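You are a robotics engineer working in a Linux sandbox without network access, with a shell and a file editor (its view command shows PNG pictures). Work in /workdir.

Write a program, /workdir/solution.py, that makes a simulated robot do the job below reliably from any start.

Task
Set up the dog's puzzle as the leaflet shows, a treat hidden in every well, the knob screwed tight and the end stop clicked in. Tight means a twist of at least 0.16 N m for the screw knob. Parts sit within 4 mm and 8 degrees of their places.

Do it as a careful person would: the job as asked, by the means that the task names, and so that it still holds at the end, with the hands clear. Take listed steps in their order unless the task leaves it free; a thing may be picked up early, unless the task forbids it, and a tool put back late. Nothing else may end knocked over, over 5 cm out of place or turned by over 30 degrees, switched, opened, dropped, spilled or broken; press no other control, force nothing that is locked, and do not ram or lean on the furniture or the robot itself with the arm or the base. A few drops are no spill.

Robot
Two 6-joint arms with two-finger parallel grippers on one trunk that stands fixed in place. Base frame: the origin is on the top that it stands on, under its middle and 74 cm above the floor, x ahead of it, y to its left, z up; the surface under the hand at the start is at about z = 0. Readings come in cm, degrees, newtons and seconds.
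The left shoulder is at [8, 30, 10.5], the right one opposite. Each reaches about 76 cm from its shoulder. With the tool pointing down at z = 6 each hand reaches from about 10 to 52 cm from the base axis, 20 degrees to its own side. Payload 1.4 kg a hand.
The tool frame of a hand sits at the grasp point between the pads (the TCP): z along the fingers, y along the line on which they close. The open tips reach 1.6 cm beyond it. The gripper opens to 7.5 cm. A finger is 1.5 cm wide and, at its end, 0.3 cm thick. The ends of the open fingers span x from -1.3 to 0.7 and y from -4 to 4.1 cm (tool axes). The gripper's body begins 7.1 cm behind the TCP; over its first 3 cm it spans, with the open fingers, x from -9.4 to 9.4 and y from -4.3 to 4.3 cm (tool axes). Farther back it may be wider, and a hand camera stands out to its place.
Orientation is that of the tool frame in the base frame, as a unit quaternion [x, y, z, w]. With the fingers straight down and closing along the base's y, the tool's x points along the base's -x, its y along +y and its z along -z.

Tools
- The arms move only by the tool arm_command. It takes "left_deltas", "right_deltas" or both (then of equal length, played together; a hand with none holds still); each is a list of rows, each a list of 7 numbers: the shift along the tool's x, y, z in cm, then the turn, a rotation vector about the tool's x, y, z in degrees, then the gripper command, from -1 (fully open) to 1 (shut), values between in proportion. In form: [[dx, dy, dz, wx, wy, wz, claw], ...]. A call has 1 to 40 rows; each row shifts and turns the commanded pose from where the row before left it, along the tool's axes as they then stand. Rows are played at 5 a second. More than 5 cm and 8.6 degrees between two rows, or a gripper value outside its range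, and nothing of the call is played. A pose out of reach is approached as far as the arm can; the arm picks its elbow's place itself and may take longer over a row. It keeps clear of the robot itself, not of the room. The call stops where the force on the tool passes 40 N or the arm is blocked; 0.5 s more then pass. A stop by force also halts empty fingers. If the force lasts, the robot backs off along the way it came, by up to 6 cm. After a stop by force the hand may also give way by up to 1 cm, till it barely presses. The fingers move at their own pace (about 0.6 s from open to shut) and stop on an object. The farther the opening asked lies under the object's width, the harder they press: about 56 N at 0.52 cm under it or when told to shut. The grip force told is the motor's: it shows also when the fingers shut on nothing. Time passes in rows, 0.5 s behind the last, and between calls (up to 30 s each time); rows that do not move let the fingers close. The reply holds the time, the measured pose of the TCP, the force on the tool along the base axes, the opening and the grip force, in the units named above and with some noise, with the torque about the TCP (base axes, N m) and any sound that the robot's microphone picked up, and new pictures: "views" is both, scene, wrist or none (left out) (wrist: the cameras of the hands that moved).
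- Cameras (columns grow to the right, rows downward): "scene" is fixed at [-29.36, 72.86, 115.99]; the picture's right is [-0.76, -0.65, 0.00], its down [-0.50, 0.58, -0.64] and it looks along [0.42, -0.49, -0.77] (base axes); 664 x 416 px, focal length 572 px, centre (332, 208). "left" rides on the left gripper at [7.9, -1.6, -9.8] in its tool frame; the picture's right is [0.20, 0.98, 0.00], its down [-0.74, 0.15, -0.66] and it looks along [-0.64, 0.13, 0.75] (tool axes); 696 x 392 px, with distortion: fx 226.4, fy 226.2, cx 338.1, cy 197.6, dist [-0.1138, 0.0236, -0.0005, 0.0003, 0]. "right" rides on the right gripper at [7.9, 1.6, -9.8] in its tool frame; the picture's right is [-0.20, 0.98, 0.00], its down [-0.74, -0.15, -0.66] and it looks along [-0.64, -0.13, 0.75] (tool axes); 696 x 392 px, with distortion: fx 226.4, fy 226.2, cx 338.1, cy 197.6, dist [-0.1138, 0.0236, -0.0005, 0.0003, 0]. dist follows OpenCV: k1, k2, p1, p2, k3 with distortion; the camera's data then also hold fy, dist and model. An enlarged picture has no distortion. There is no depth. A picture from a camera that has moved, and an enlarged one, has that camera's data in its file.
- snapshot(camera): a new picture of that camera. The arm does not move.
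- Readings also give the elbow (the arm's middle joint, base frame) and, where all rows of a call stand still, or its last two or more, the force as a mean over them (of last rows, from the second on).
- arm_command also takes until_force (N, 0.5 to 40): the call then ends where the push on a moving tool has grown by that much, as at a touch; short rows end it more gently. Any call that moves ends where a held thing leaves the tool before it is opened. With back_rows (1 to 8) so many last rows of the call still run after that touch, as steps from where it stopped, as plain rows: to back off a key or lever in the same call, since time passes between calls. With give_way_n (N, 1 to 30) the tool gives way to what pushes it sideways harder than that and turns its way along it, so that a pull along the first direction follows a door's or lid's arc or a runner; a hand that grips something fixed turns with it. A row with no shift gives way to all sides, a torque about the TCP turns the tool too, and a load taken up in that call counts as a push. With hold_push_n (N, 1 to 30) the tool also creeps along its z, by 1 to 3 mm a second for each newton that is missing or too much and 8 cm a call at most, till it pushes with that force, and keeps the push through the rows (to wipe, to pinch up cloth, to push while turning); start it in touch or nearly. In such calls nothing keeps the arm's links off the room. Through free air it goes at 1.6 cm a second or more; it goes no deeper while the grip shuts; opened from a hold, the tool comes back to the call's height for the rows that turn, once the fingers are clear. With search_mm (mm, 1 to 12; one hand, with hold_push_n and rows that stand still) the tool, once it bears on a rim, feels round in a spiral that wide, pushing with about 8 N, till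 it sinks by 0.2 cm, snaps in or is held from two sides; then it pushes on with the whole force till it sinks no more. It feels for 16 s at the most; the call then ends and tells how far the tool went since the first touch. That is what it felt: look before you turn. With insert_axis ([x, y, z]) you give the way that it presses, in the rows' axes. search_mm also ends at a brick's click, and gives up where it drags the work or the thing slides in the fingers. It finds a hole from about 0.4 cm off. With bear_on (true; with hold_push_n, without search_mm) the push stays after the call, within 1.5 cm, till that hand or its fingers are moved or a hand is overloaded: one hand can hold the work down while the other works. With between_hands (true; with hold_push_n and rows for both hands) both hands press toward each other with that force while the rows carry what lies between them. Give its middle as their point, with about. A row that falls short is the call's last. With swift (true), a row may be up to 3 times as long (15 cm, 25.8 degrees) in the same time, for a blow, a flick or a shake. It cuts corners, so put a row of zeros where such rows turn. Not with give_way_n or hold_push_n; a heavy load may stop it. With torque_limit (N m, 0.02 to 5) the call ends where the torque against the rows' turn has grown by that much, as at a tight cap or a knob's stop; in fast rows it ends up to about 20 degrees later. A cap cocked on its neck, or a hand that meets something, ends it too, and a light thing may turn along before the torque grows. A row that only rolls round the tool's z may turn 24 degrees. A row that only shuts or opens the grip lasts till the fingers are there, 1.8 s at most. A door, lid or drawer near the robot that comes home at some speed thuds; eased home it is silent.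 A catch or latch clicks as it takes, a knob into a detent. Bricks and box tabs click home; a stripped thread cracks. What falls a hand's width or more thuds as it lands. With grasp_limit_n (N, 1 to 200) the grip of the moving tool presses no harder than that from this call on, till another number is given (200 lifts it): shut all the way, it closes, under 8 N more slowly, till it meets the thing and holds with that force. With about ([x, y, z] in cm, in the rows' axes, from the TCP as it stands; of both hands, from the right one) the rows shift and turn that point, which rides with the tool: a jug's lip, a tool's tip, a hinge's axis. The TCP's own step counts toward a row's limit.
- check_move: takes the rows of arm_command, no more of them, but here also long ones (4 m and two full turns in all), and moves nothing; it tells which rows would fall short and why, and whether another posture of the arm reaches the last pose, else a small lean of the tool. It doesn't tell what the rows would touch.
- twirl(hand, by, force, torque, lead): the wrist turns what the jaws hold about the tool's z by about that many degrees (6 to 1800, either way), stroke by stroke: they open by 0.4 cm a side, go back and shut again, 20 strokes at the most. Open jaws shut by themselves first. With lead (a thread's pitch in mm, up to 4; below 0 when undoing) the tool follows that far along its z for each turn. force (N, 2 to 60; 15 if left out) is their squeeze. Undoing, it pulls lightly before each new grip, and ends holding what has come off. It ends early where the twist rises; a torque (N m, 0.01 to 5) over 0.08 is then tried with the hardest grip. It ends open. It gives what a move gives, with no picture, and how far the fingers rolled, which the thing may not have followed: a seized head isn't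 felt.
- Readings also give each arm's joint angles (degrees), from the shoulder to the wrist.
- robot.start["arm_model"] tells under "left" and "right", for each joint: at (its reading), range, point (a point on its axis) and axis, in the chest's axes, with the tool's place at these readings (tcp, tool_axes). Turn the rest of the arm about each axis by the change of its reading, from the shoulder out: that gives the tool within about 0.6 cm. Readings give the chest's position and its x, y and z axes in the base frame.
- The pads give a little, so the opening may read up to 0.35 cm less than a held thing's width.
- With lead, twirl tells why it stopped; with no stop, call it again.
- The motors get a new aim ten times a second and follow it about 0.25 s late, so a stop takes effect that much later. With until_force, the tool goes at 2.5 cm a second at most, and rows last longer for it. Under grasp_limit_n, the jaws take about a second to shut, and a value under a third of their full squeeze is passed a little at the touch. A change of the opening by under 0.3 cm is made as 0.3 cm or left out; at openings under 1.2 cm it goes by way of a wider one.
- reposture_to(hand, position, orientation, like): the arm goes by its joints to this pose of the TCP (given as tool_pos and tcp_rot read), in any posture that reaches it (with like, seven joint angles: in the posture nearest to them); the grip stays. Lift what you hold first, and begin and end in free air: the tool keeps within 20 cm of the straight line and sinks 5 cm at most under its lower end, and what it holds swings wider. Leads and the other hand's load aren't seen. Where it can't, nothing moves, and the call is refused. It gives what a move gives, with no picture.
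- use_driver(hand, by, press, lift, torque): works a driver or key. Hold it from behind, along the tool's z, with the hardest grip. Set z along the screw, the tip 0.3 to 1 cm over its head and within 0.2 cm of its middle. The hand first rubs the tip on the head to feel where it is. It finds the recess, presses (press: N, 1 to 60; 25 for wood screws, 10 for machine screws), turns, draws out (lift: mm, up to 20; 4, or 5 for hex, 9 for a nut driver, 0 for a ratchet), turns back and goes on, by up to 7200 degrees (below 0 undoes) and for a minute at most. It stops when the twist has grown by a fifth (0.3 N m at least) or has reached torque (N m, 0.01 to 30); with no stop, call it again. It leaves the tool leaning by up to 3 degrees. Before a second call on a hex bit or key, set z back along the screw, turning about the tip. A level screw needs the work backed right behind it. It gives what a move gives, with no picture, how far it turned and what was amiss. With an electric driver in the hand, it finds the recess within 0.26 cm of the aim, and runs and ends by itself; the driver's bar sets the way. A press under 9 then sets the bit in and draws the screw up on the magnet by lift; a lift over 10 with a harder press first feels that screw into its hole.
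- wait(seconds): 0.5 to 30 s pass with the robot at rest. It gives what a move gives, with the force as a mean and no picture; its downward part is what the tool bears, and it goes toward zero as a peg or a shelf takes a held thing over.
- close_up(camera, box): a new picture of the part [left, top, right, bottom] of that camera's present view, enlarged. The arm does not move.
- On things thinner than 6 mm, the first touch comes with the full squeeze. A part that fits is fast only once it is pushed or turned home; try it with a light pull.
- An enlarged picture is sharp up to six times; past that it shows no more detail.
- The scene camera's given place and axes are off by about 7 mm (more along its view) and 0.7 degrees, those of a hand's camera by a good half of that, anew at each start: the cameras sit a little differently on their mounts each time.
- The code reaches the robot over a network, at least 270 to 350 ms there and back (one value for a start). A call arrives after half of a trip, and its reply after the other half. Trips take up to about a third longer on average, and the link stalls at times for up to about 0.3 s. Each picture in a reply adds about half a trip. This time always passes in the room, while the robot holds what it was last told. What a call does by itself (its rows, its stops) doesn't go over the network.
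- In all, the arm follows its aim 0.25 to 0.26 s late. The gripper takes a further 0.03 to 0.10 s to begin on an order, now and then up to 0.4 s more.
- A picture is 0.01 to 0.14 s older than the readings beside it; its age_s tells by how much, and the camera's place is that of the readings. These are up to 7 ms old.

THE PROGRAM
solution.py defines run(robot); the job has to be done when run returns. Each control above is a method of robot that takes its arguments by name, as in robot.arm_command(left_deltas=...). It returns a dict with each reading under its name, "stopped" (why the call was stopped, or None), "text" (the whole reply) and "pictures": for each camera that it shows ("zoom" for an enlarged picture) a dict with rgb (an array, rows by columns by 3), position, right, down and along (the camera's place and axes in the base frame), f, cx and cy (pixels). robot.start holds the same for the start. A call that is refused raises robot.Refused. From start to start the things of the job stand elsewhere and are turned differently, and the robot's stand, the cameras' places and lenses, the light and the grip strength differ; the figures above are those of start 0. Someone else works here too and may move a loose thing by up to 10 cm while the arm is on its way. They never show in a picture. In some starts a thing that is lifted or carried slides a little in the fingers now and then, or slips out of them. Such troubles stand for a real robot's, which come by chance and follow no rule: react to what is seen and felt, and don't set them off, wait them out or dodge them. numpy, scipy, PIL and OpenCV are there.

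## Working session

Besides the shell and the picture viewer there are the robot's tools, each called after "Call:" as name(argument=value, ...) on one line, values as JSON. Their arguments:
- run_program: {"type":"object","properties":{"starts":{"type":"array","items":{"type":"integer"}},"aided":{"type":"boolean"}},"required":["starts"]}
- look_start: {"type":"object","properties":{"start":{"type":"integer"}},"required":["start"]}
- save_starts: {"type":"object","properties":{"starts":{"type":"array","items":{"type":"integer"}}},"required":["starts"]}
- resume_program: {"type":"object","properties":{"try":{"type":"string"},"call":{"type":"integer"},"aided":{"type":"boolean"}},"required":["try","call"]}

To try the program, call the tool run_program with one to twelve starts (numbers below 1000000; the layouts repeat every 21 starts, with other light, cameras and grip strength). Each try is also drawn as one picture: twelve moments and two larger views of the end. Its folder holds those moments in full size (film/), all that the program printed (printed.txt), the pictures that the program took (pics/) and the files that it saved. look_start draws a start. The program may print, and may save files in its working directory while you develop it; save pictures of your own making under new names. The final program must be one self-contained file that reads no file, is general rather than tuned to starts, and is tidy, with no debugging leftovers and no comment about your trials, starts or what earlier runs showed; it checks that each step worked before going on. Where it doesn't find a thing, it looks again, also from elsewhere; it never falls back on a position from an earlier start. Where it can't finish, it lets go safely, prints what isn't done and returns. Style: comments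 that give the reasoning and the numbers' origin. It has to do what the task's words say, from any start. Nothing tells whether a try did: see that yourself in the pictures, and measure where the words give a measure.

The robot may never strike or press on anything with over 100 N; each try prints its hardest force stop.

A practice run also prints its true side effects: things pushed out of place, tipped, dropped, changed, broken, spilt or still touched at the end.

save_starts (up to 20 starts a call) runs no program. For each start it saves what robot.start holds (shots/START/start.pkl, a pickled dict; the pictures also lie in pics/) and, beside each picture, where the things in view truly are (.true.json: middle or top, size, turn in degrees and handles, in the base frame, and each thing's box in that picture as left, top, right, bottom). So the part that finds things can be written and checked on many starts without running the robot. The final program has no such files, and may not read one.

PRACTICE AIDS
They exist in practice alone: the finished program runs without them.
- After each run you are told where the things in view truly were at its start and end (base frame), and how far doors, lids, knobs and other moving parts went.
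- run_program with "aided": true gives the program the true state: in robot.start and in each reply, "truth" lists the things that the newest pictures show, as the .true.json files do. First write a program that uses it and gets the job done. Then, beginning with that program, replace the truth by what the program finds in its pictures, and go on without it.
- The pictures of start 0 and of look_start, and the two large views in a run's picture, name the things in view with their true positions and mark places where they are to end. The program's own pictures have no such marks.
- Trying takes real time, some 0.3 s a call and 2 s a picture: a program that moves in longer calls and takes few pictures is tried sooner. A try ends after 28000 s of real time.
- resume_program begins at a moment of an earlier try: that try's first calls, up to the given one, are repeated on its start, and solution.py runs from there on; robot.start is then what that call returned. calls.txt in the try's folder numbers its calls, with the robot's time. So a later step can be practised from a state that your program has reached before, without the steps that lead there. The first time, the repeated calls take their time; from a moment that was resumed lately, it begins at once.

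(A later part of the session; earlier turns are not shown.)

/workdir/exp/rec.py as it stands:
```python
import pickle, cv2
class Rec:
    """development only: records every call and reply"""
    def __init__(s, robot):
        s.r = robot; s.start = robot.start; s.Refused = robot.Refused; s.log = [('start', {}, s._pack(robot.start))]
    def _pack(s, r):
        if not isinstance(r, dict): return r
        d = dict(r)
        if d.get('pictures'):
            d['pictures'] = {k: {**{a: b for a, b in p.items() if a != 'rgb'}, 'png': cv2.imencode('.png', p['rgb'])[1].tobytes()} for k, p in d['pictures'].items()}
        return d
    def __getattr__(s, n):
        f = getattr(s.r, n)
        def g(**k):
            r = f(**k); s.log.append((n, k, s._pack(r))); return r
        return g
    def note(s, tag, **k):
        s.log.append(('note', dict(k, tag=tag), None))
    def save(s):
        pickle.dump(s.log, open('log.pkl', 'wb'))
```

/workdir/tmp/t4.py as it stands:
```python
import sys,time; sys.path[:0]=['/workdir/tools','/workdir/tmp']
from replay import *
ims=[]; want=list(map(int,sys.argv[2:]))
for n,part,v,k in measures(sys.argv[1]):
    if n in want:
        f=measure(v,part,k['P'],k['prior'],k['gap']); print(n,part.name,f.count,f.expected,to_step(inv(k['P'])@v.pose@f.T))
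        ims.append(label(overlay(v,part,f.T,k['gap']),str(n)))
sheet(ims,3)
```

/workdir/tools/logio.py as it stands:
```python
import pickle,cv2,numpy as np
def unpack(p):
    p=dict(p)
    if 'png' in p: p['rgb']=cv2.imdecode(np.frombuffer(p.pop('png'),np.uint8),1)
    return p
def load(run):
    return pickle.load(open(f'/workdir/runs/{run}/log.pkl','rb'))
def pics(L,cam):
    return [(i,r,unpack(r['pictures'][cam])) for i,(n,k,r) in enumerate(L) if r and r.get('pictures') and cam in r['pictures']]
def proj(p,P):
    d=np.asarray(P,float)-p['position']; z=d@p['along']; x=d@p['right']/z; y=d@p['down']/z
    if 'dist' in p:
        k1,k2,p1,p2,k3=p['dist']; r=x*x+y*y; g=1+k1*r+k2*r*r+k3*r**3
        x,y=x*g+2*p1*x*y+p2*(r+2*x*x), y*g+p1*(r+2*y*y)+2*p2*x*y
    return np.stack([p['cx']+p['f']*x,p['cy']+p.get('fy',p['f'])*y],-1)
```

View /workdir/start0/pics/000_scene.png

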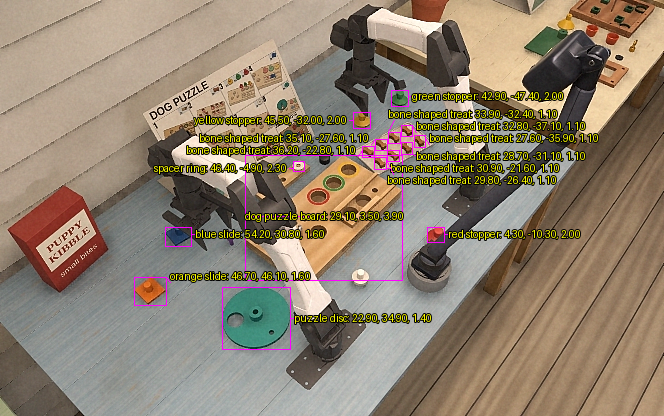

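```bash
cd /workdir && grep -v "stops so far" runs/010_start0/dbg.txt | cut -c1-190 | sed -n 30,260p
```

```text
[38 154]    loose blue slide [53.3 31.1  0. ] 72 q0.87 d49 lean 0 
[38 154]    loose disc [21.7 35.  -0. ] 144 q0.98 d20 lean 0 
[38 154]    loose end stop [10.2 11.6  0. ] 0 q0.95 d23 lean 0 
[38 154]    loose end stop [ 8.2 81.1 -0. ] 0 q0.55 d51 lean 0 
[38 154]    loose green stopper [ 42.2 -47.6   0. ] 0 q0.95 d34 lean 0 
[38 154]    loose locking peg [41.1 24.4  0. ] 0 q0.92 d34 lean 0 
[38 154]    loose orange slide [45.5 46.4  0. ] 0 q0.81 d35 lean 0 
[38 154]    loose red stopper [  3.5 -10.5   0. ] 0 q0.92 d37 lean 0 
[38 154]    loose screw knob [ 6.4 38.1  0. ] 12 q0.65 d24 lean 0 
[38 154]    loose screw knob [ 42.9 -12.8   0. ] 0 q0.87 d38 lean 0 
[38 154]    loose spacer ring [ 37.2 -19.7   2. ] 0 q0.57 d34 lean 0 
[38 154]    loose treat [ 29.  -26.5   0.4] 168 q0.89 d22 lean 0 
[38 154]    loose treat [ 32.3 -37.3   0.4] 168 q0.83 d27 lean 0 
[38 154]    loose treat [ 28.2 -31.2   0.4] 168 q0.78 d21 lean 0 
[38 154]    loose treat [ 33.6 -32.3   0.4] 168 q0.75 d23 lean 0 
[38 154]    loose treat [ 30.3 -21.5   0.4] 0 q0.77 d26 lean 0 
[38 154]    loose treat [ 27.  -36.    0.4] 144 q0.75 d53 lean 0 
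[38 154]    loose treat [ 35.7 -22.9   0.4] 156 q0.72 d45 lean 0 
[38 154]    loose treat [ 34.5 -27.6   0.4] 156 q0.71 d48 lean 0 
[38 154]    loose yellow stopper [ 44.9 -32.    0. ] 0 q0.94 d32 lean 0 
[38 154] map #1
[38 154] GOAL treat in well 1
[38 154]   plan treat [ 29.  -26.5   0.4] right cost 2.7 lean 22 None
[40 161]     update 63/81 surprise 3.2 [ 0.03  0.1   0.02  0.04 -0.03  0.09]
[41 161]     measure #2 treat 75/113 step [ 0.   -0.09  0.05  0.06  0.02  3.  ] z 0.45 vs truth (array([-0.73, -0.03,  0.02]), 0.0, 0)
[41 161]     blend [-0.03  0.01  0.01  0.    0.    0.  ] surprise 0.1
[41 161]   plan treat [ 29.1 -26.4   0.4] right cost 2.5 lean 22 None
[42 164]     align [-0.01  0.08 -0.16]
[44 168]     grip (0, 5) gap 1.84 force 7.6
[47 177]     update 186/186 surprise 3.0 [ 0.06  0.   -0.01 -0.1   0.03 -0.05]
[48 177]     update 106/121 surprise 1.9 [-0.   -0.01 -0.01 -0.01  0.07 -0.06]
[48 177]     measure #3 treat 48/54 step [-0.08  0.01  0.06  0.01 -2.81  0.09] z 5.26 vs truth (array([-0.97,  0.1 ,  0.03]), 0.1, 0)
[48 177]     blend [-0.07  0.01  0.07  0.01 -0.48  0.08] surprise 7.0
[49 180]     align [-0.03  0.02 -0.01]
[50 181]     sink to 2.70 left -0.01 off [0.05 0.01] F [ 3.  6. -0.] gap 1.84
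[51 183]     sink to 1.70 left 0.11 off [ 0.04 -0.01] F [4. 5. 1.] gap 1.84
[51 183]     release at [-9.79  4.77  1.81] [4. 5. 1.]
[52 184]     grip (2.34,) gap 2.34 force 0.0
[54 186]     see_board None
[54 186]     measure #4 treat 40/114 step [ 0.    0.1  -0.05  0.23  0.29  1.23] z 1.20 vs truth (array([-0.94, -0.05, -0.03]), 0.3, 0)
[54 186] GOAL treat in well 4
[54 186]   plan treat [ 32.5 -37.4   0.4] right cost 0.7 lean 0 None
[56 192]     see_board None
[57 192]     measure #5 treat 90/127 step [-0.02  0.02 -0.17  0.15  0.01  0.13] z 0.23 vs truth (array([-0.42, -0.23, -0.19]), 0.1, 0)
[57 192]     blend [ 0.07 -0.01 -0.03  0.   -0.    0.  ] surprise 0.9
[57 192]   plan treat [ 32.3 -37.3   0.4] right cost 0.6 lean 0 None
[58 196]     align [ 0.02 -0.01 -0.08]
[60 200]     grip (0, 5) gap 1.85 force 6.6
[63 208]     update 257/271 surprise 0.5 [-0.01  0.02 -0.   -0.05 -0.   -0.04]
[64 208]     update 74/81 surprise 2.8 [-0.    0.    0.02  0.03  0.03  0.05]
[64 208]     measure #6 treat 59/68 step [ 0.08  0.    0.07  0.15 -5.43  0.22] z 5.68 vs truth (array([-0.85, -0.05, -0.05]), 0.1, 0)
[64 208]     blend [ 0.01  0.01  0.    0.02 -0.77  0.3 ] surprise 16.9
[64 208]     blend [ 0.07  0.01  0.07  0.03 -5.26  0.22] surprise 0.7
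[68 214]     align [ 0.01  0.16 -0.07]
[69 216]     sink to 2.70 left 0.07 off [0.07 0.09] F [-1.  0.  2.] gap 1.85
[70 218]     sink to 1.70 left 0.02 off [0.08 0.11] F [-1. -1.  2.] gap 1.85
[70 218]     release at [ 3.84 -4.6   1.72] [-1. -1.  2.]
[71 219]     grip (2.35,) gap 2.36 force 0.1
[73 221]     see_board None
[73 221]     measure #7 treat 57/126 step [-0.1   0.14  0.13  0.43  2.77 -0.2 ] z 1.38 vs truth (array([-0.86, -0.15,  0.15]), 0.9, 0)
[73 221] GOAL treat in well 6
[73 221]   plan treat [ 27.  -36.1   0.4] right cost 1.4 lean 0 None
[75 227]     see_board None
[76 227]     measure #8 treat 81/124 step [-0.01 -0.01 -0.1   0.1   0.02  3.37] z 0.30 vs truth (array([-0.51, -0.23, -0.13]), 0.4, 0)
[76 227]     blend [ 0.04 -0.01 -0.02  0.   -0.    0.  ] surprise 0.4
[76 227]   plan treat [ 27.  -36.1   0.4] right cost 1.0 lean 0 None
[78 232]     align [-0.07  0.04 -0.13]
[80 236]     grip (0, 5) gap 1.85 force 6.5
[83 244]     update 243/255 surprise 12.5 [ 0.1   0.09 -0.    0.01  0.01 -0.14]
[84 244]     update 88/88 surprise 13.2 [-0.    0.03  0.03 -0.01  0.05 -0.21]
[84 244]     measure #9 treat 64/74 step [-0.26  0.03 -0.23 -0.27  1.42  0.12] z 5.94 vs truth (array([-0.86,  0.29, -0.38]), 0.5, 1)
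[84 244]     blend [-0.12  0.01 -0.02 -0.01  0.26  0.13] surprise 5.4
[88 251]     align [0.02 0.03 0.01]
[89 252]     sink to 2.70 left -0.08 off [-0.03 -0.01] F [2. 4. 0.] gap 1.85
[90 254]     sink to 1.70 left 0.10 off [-0.03  0.05] F [ 1. -0.  2.] gap 1.85
[90 254]     release at [2.95 5.16 1.8 ] [ 1. -0.  2.]
[91 256]     grip (2.35,) gap 2.36 force 0.1
[93 257]     see_board None
[93 257]     measure #10 treat 77/126 step [ 0.02  0.02 -0.19  0.05  0.35 -0.27] z 1.06 vs truth (array([-0.98,  0.03, -0.16]), -0.2, 0)
[93 257] GOAL red stopper
[93 257]   plan red stopper [  3.5 -10.5   0. ] left cost 1.2 lean 0 None
[97 277]     update 171/218 surprise 1.4 [ 0.04  0.02 -0.05 -0.09 -0.14  0.01]
[97 277] SETBACK it isn't where it was
[97 277] GOAL blue slide
[97 277]   plan blue slide [53.3 31.1  0. ] left cost 1.9 lean 12 None
[99 286]     see_board None
[100 286]     measure #11 blue slide 92/94 step [ 0.04 -0.01  0.02 -0.05  0.57 -3.27] z 0.02 vs truth (array([-1.04,  0.22,  0.02]), 0.7, 0)
[100 286]     measure #12 blue slide 74/96 step [-0.24 -0.32 -1.16 -0.03  0.01 -3.21] z -1.16 vs truth (array([-0.78,  0.47, -1.16]), -89.2, 0)
[100 286]     blend [ 0.01 -0.    0.   -0.    0.    0.01] surprise 0.3
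[100 286]   plan blue slide [53.2 31.   0. ] left cost 1.8 lean 12 None
[102 290]     align [ 0.12  0.01 -0.1 ]
[104 295]     grip (0, 18) gap 1.69 force 15.3
[107 303]     update 127/138 surprise 4.4 [ 0.08 -0.01  0.   -0.06 -0.02  0.03]
[108 303]     see_board None
[108 303]     measure #13 blue slide 55/80 step [ 0.21 -0.19 -0.25  0.25 -0.77  0.07] z 5.27 vs truth (array([-0.92, -0.22, -0.23]), 1.1, 0)
[108 303]     blend [ 0.06 -0.1  -0.05 -0.14 -0.1   0.05] surprise 6.6
[112 310]     align [ 0.07  0.02 -0.12]
[113 311]     sink to 3.60 left 0.41 off [0.   0.02] F [ 4. -7.  4.] gap 1.69
[114 330]     SAID {'the left tool went since the first touch': [0.0, -0.03, -0.22]} 
[114 330]     press (6,) {'search_mm': 4} foot [15.76 -4.69  2.74] [-1.  1.  8.]
[115 331]     sink to 3.20 left -0.37 off [ 0.17 -0.01] F [-3.  8.  7.] gap 1.69
[116 336]     release at [12.02 -4.12  2.98] [ -1. -15.   5.]
[117 338]     grip (2.7800000000000002,) gap 2.77 force 0.2
[119 340]     update 91/126 surprise 31.6 [-1.6   0.39  0.04 -0.09 -0.04  0.13]
[119 340]     measure #14 blue slide 0/21 step [-0. -0. -0. -0.  0.  0.] z 3.30 vs truth (array([-1.03, 11.72, -0.  ]), 1.2, 0)
[119 340] GOAL orange slide
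[119 340]   plan orange slide [45.5 46.4  0. ] left cost 1.1 lean 12 None
[121 349]     see_board None
[122 349]     measure #15 orange slide 64/85 step [ 0.55  0.36 -0.62  0.01 -0.02 -1.89] z -0.62 vs truth (array([-0.62,  0.48, -0.62]), 0.1, 0)
[122 349]     measure #16 orange slide 51/88 step [-0.27 -0.11 -0.02 -0.03 -0.01 -1.92] z -0.02 vs truth (array([-1.06, -0.15, -0.02]), -89.9, 0)
[122 349]     blend [-0.26 -0.24 -0.15 -0.   -0.   -0.04] surprise 14.7
[122 349]   plan orange slide [45.7 46.5 -0.2] left cost 0.7 lean 12 None
[124 354]     see_board None
[125 354]     measure #17 orange slide 63/92 step [ 0.56  0.07 -0.94  0.01  0.05  0.17] z -1.10 vs truth (array([-0.42,  0.4 , -1.1 ]), 0.2, 0)
[125 354]     measure #18 orange slide 64/92 step [ 0.33 -0.48 -1.24  0.01  0.04  0.14] z -1.39 vs truth (array([-0.49,  0.66, -1.39]), -89.8, 0)
[125 354]     blend [-0.41  0.62 -0.32 -0.    0.   -0.22] surprise 69.7
[125 354]   plan orange slide [45.6 46.5 -0.3] left cost 1.7 lean 12 None
[127 360]     see_board None
[128 360]     measure #19 orange slide 44/96 step [ 1.61 -0.66 -1.69  0.05  0.41  0.19] z -2.02 vs truth (array([-0.41,  1.98, -2.02]), -89.8, 0)
[128 360]     measure #20 orange slide 41/95 step [-0.15 -0.83 -0.72  0.25 -0.07  0.24] z -1.04 vs truth (array([-0.94,  1.21, -1.04]), 0.2, 0)
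[128 360] SETBACK it isn't where it was
[128 360] GOAL end stop
[128 360]   plan end stop [10.2 11.6  0. ] right cost 1.3 lean 12 None
[131 374]     update 180/180 surprise 2.7 [-0.14  0.    0.01  0.04  0.01  0.05]
[132 374]     measure #21 end stop 72/117 step [ 0.04  0.11 -0.02  0.08 -0.04  0.  ] z -0.02 vs truth None
[132 374]     blend [-0.   -0.01 -0.    0.   -0.   -0.  ] surprise 0.0
[132 374]   plan end stop [10.3 11.8 -0. ] right cost 0.8 lean 12 None
[134 379]     align [-0.08  0.03  0.07]
[136 383]     grip (0, 25) gap 1.69 force 20.8
[139 390]     update 199/221 surprise 2.3 [-0.04 -0.02 -0.04 -0.05 -0.03  0.14]
[140 390]     update 113/128 surprise 1.1 [-0.01  0.02  0.01 -0.05  0.02 -0.03]
[140 390]     measure #22 end stop 78/94 step [-0.02 -0.1  -0.01 -1.99  0.35 -0.05] z 5.41 vs truth None
[140 390]     blend [-0.01 -0.07 -0.03 -0.36  0.04  0.  ] surprise 3.1
[144 396]     align [0.08 0.26 0.89]
[145 398]     sink to 2.70 left 1.55 off [0.22 0.46] F [-6. -2. 34.] gap 1.69
[146 416]     press (6,) {'search_mm': 4} foot [13.85 -4.53  4.35] [-1.  0. 10.]
[146 416] SETBACK it won't go in
[147 417]     grip (3.19,) gap 3.19 force 0.0
[148 419] GOAL spacer ring
[148 419]   plan spacer ring [ 37.2 -19.7   2. ] right cost 4.1 lean 22 None
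[150 424]     update 146/164 surprise 5.5 [ 0.04  0.03 -0.1  -0.06 -0.09  0.01]
[150 424] SETBACK it isn't where it was
[150 424] GOAL disc
[150 424]   plan disc [21.7 35.  -0. ] left cost 3.9 lean 0 None
[153 436]     see_board None
[154 436]     measure #23 disc 179/180 step [ 0.07 -0.06  0.01  0.04 -0.02 -0.94] z 0.01 vs truth (array([-1.22, -0.1 ,  0.01]), 0.1, 0)
[154 436]     blend [ 0. -0.  0.  0. -0. -0.] surprise 0.0
[154 436]   plan disc [21.7 34.8  0. ] left cost 3.8 lean 0 None
[155 439]     align [ 0.11 -0.04  0.04]
[157 442]     grip (0, 35) gap 2.95 force 30.7
[160 453]     update 175/206 surprise 13.9 [-0.04  0.21  0.08  0.14 -0.05  0.13]
[161 453]     update 187/194 surprise 3.1 [ 0.   -0.01  0.04  0.02  0.   -0.01]
[161 453]     measure #24 disc 148/159 step [-0.01 -0.04  0.07 -0.24  0.04  0.  ] z 9.06 vs truth (array([-0.95, -0.09, -0.04]), 0.3, 1)
[161 453]     blend [ 0.01 -0.05  0.03 -0.09  0.   -0.01] surprise 0.9
[163 456]     align [ 0.02 -0.04  0.05]
[164 458]     sink to 7.30 left -0.06 off [-0.03 -0.01] F [-0. -1.  0.] gap 2.95
[167 462]     align [ 0.02 -0.02 -0.  ]
[168 464]     sink to 6.02 left -0.06 off [-0.01 -0.01] F [1. 1. 0.] gap 2.95
[169 466]     sink to 3.70 left -0.01 off [ 0.01 -0.01] F [ 0. -0.  0.] gap 2.95
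[169 466]     release at [-9.78 -0.01  3.69] [ 0. -0.  0.]
[170 468]     grip (3.95,) gap 3.94 force 0.0
[172 469]     update 143/143 surprise 7.9 [-0.03  0.07  0.04  0.01  0.02  0.15]
[172 469]     measure #25 disc 159/176 step [-0.02  0.03 -0.55  0.13 -0.02  0.35] z 3.25 vs truth (array([-0.97, -0.08, -0.05]), 0.6, 0)
[172 469] GOAL screw knob
[172 469]   plan screw knob [ 43.  -12.9   0. ] right cost 7.3 lean 0 [11.5  0. ]
[176 489]     see_board None
[177 489]     measure #26 screw knob 114/133 step [-0.02 -0.03 -0.06 -0.01  0.02  3.58] z -0.06 vs truth None
[177 489]     blend [ 0.    0.02 -0.01 -0.    0.    0.  ] surprise 0.1
[177 489]   plan screw knob [ 43.  -12.7  -0. ] right cost 6.7 lean 0 [11.5  0. ]
[179 496]     see_board None
[180 496]     measure #27 screw knob 115/133 step [-0.01  0.06 -0.05 -0.07  0.02  0.14] z -0.07 vs truth None
[180 496]     blend [-0.02  0.02 -0.01 -0.    0.    0.  ] surprise 0.2
[180 496]   plan screw knob [ 42.9 -12.7  -0. ] right cost 4.9 lean 12 [11.5  5. ]
[182 501]     align [-0.09  0.03 -0.21]
[184 506]     grip (0, 20) gap 3.13 force 16.5
[187 517]     sink to -0.10 left 0.05 off [-0.04  0.05] F [ 1. -2.  3.] gap 3.13
[187 517]     release at [ -0.31 -17.14  -0.05] [ 1. -2.  3.]
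[188 518]     grip (4.13,) gap 4.12 force 0.0
[189 520]   plan screw knob [11.5  5.1 -0. ] left cost 1.4 lean 0 None
[192 538]     see_board None
[193 538]     measure #28 screw knob 114/133 step [-0.14 -0.04  0.01  0.11  0.02  0.43] z -0.04 vs truth None
[193 538]     blend [ 0.02  0.   -0.01 -0.   -0.    0.  ] surprise 0.1
[193 538]   plan screw knob [11.6  5.  -0. ] left cost 0.9 lean 0 None
[195 542]     align [ 0.04  0.09 -0.08]
[197 547]     grip (0, 20) gap 3.13 force 16.5
[200 552]     update 219/280 surprise 0.8 [ 0.   -0.04  0.01 -0.02 -0.    0.07]
[201 552]     see_board None
[201 552]     measure #29 screw knob 69/76 step [-0.    0.02 -0.09  0.05 -0.12 -0.47] z 9.22 vs truth None
[201 552]     blend [ 0.02  0.02 -0.04  0.01 -0.02 -0.38] surprise 0.9
[204 557]     align [ 0.   -0.03  0.07]
[205 559]     sink to 7.50 left 0.00 off [-0.06  0.01] F [1. 0. 2.] gap 3.13
[208 749]     release at [-9.6  -0.68  5.11] [ 0. -0.  1.]
[209 750]     grip (8.49,) gap 7.49 force 0.1
[211 752]     see_board None
[211 752]     measure #30 screw knob 119/133 step [ 0.01  0.    0.69 -0.58 -0.03 -5.33] z 7.31 vs truth None
[211 752] GOAL locking peg
[211 752]   plan locking peg [41.1 24.4  0. ] left cost 0.7 lean 0 None
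[213 761]     see_board None
[214 761]     measure #31 locking peg 196/206 step [ 0.01 -0.01 -0.04  0.1  -0.33 -0.  ] z -0.04 vs truth None
[214 761]     blend [-0.01 -0.01 -0.01  0.   -0.   -0.05] surprise 0.1
[214 761]   plan locking peg [41.1 24.4 -0. ] left cost 0.2 lean 0 None
[215 764]     align [ 0.07 -0.06 -0.04]
[217 769]     grip (0, 18) gap 1.69 force 14.7
[220 774]     update 218/277 surprise 0.7 [ 0.01 -0.    0.03 -0.03  0.01  0.08]
[221 774]     see_board None
[221 774]     measure #32 locking peg 116/116 step [ 0.06  0.03 -0.08  0.94 -1.56  0.03] z 6.22 vs truth None
[221 774]     blend [ 0.03  0.01 -0.02  0.14 -0.32  0.  ] surprise 2.8
[222 776]     align [0.01 0.02 0.22]
[223 778]     sink to 4.20 left 0.24 off [0.11 0.04] F [0. 1. 2.] gap 1.69
[226 782]     align [0.04 0.   0.45]
[227 784]     sink to 2.70 left 1.10 off [-0.26  0.2 ] F [ 2. -2. 14.] gap 1.71
[228 801]     press (6,) {'search_mm': 4} foot [-5.46  2.51  3.74] [-2.  1.  9.]
[228 801] SETBACK it won't go in
[229 803]     grip (3.21,) gap 3.2 force 0.1
[231 811] END cpu 39
```

```bash
cd /workdir && python3 tmp/t4.py runs/010_start0 11 13 15 17 19 21 && cat tools/logio.py exp/rec.py
```

```text
Traceback (most recent call last):
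  File "/workdir/tmp/t4.py", line 4, in <module>
    for n,part,v,k in measures(sys.argv[1]):
                      ~~~~~~~~^^^^^^^^^^^^^
  File "/workdir/tools/replay.py", line 27, in measures
    L=load(run); out=[]; pic=None; n=1
  File "/workdir/tools/logio.py", line 7, in load
    return pickle.load(open(f'/workdir/runs/{run}/log.pkl','rb'))
                       ~~~~^^^^^^^^^^^^^^^^^^^^^^^^^^^^^^^^^^^^^
FileNotFoundError: [Errno 2] No such file or directory: '/workdir/runs/runs/010_start0/log.pkl'
```

```bash
cd /workdir && python3 tmp/t4.py 010_start0 11 13 15 17 19 21 && cat tools/logio.py exp/rec.py
```

```text
11 blue slide 92 94 [ 0.038 -0.008  0.017 -0.047  0.572 -3.268]
13 blue slide 70 81 [ 0.211 -0.198 -0.252 -0.391 -1.629  0.234]
15 orange slide 78 86 [ 0.402  0.365 -0.617 -0.027 -0.135 -1.96 ]
17 orange slide 65 88 [-0.154 -0.061 -0.258  0.004 -0.054  0.122]
19 orange slide 47 91 [ 0.315 -0.178 -0.179  0.026  0.016  0.286]
21 end stop 72 117 [ 0.045  0.112 -0.019  0.079 -0.044  0.005]
import pickle,cv2,numpy as np
def unpack(p):
    p=dict(p)
    if 'png' in p: p['rgb']=cv2.imdecode(np.frombuffer(p.pop('png'),np.uint8),1)
    return p
def load(run):
    return pickle.load(open(f'/workdir/runs/{run}/log.pkl','rb'))
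def pics(L,cam):
    return [(i,r,unpack(r['pictures'][cam])) for i,(n,k,r) in enumerate(L) if r and r.get('pictures') and cam in r['pictures']]
def proj(p,P):
    d=np.asarray(P,float)-p['position']; z=d@p['along']; x=d@p['right']/z; y=d@p['down']/z
    if 'dist' in p:
        k1,k2,p1,p2,k3=p['dist']; r=x*x+y*y; g=1+k1*r+k2*r*r+k3*r**3
        x,y=x*g+2*p1*x*y+p2*(r+2*x*x), y*g+p1*(r+2*y*y)+2*p2*x*y
    return np.stack([p['cx']+p['f']*x,p['cy']+p.get('fy',p['f'])*y],-1)
import pickle, cv2
class Rec:
    """development only: records every call and reply"""
    def __init__(s, robot):
        s.r = robot; s.start = robot.start; s.Refused = robot.Refused; s.log = [('start', {}, s._pack(robot.start))]
    def _pack(s, r):
        if not isinstance(r, dict): return r
        d = dict(r)
        if d.get('pictures'):
            d['pictures'] = {k: {**{a: b for a, b in p.items() if a != 'rgb'}, 'png': cv2.imencode('.png', p['rgb'])[1].tobytes()} for k, p in d['pictures'].items()}
        return d
    def __getattr__(s, n):
        f = getattr(s.r, n)
        def g(**k):
            r = f(**k); s.log.append((n, k, s._pack(r))); return r
        return g
    def note(s, tag, **k):
        s.log.append(('note', dict(k, tag=tag), None))
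    def save(s):
        pickle.dump(s.log, open('log.pkl', 'wb'))
```

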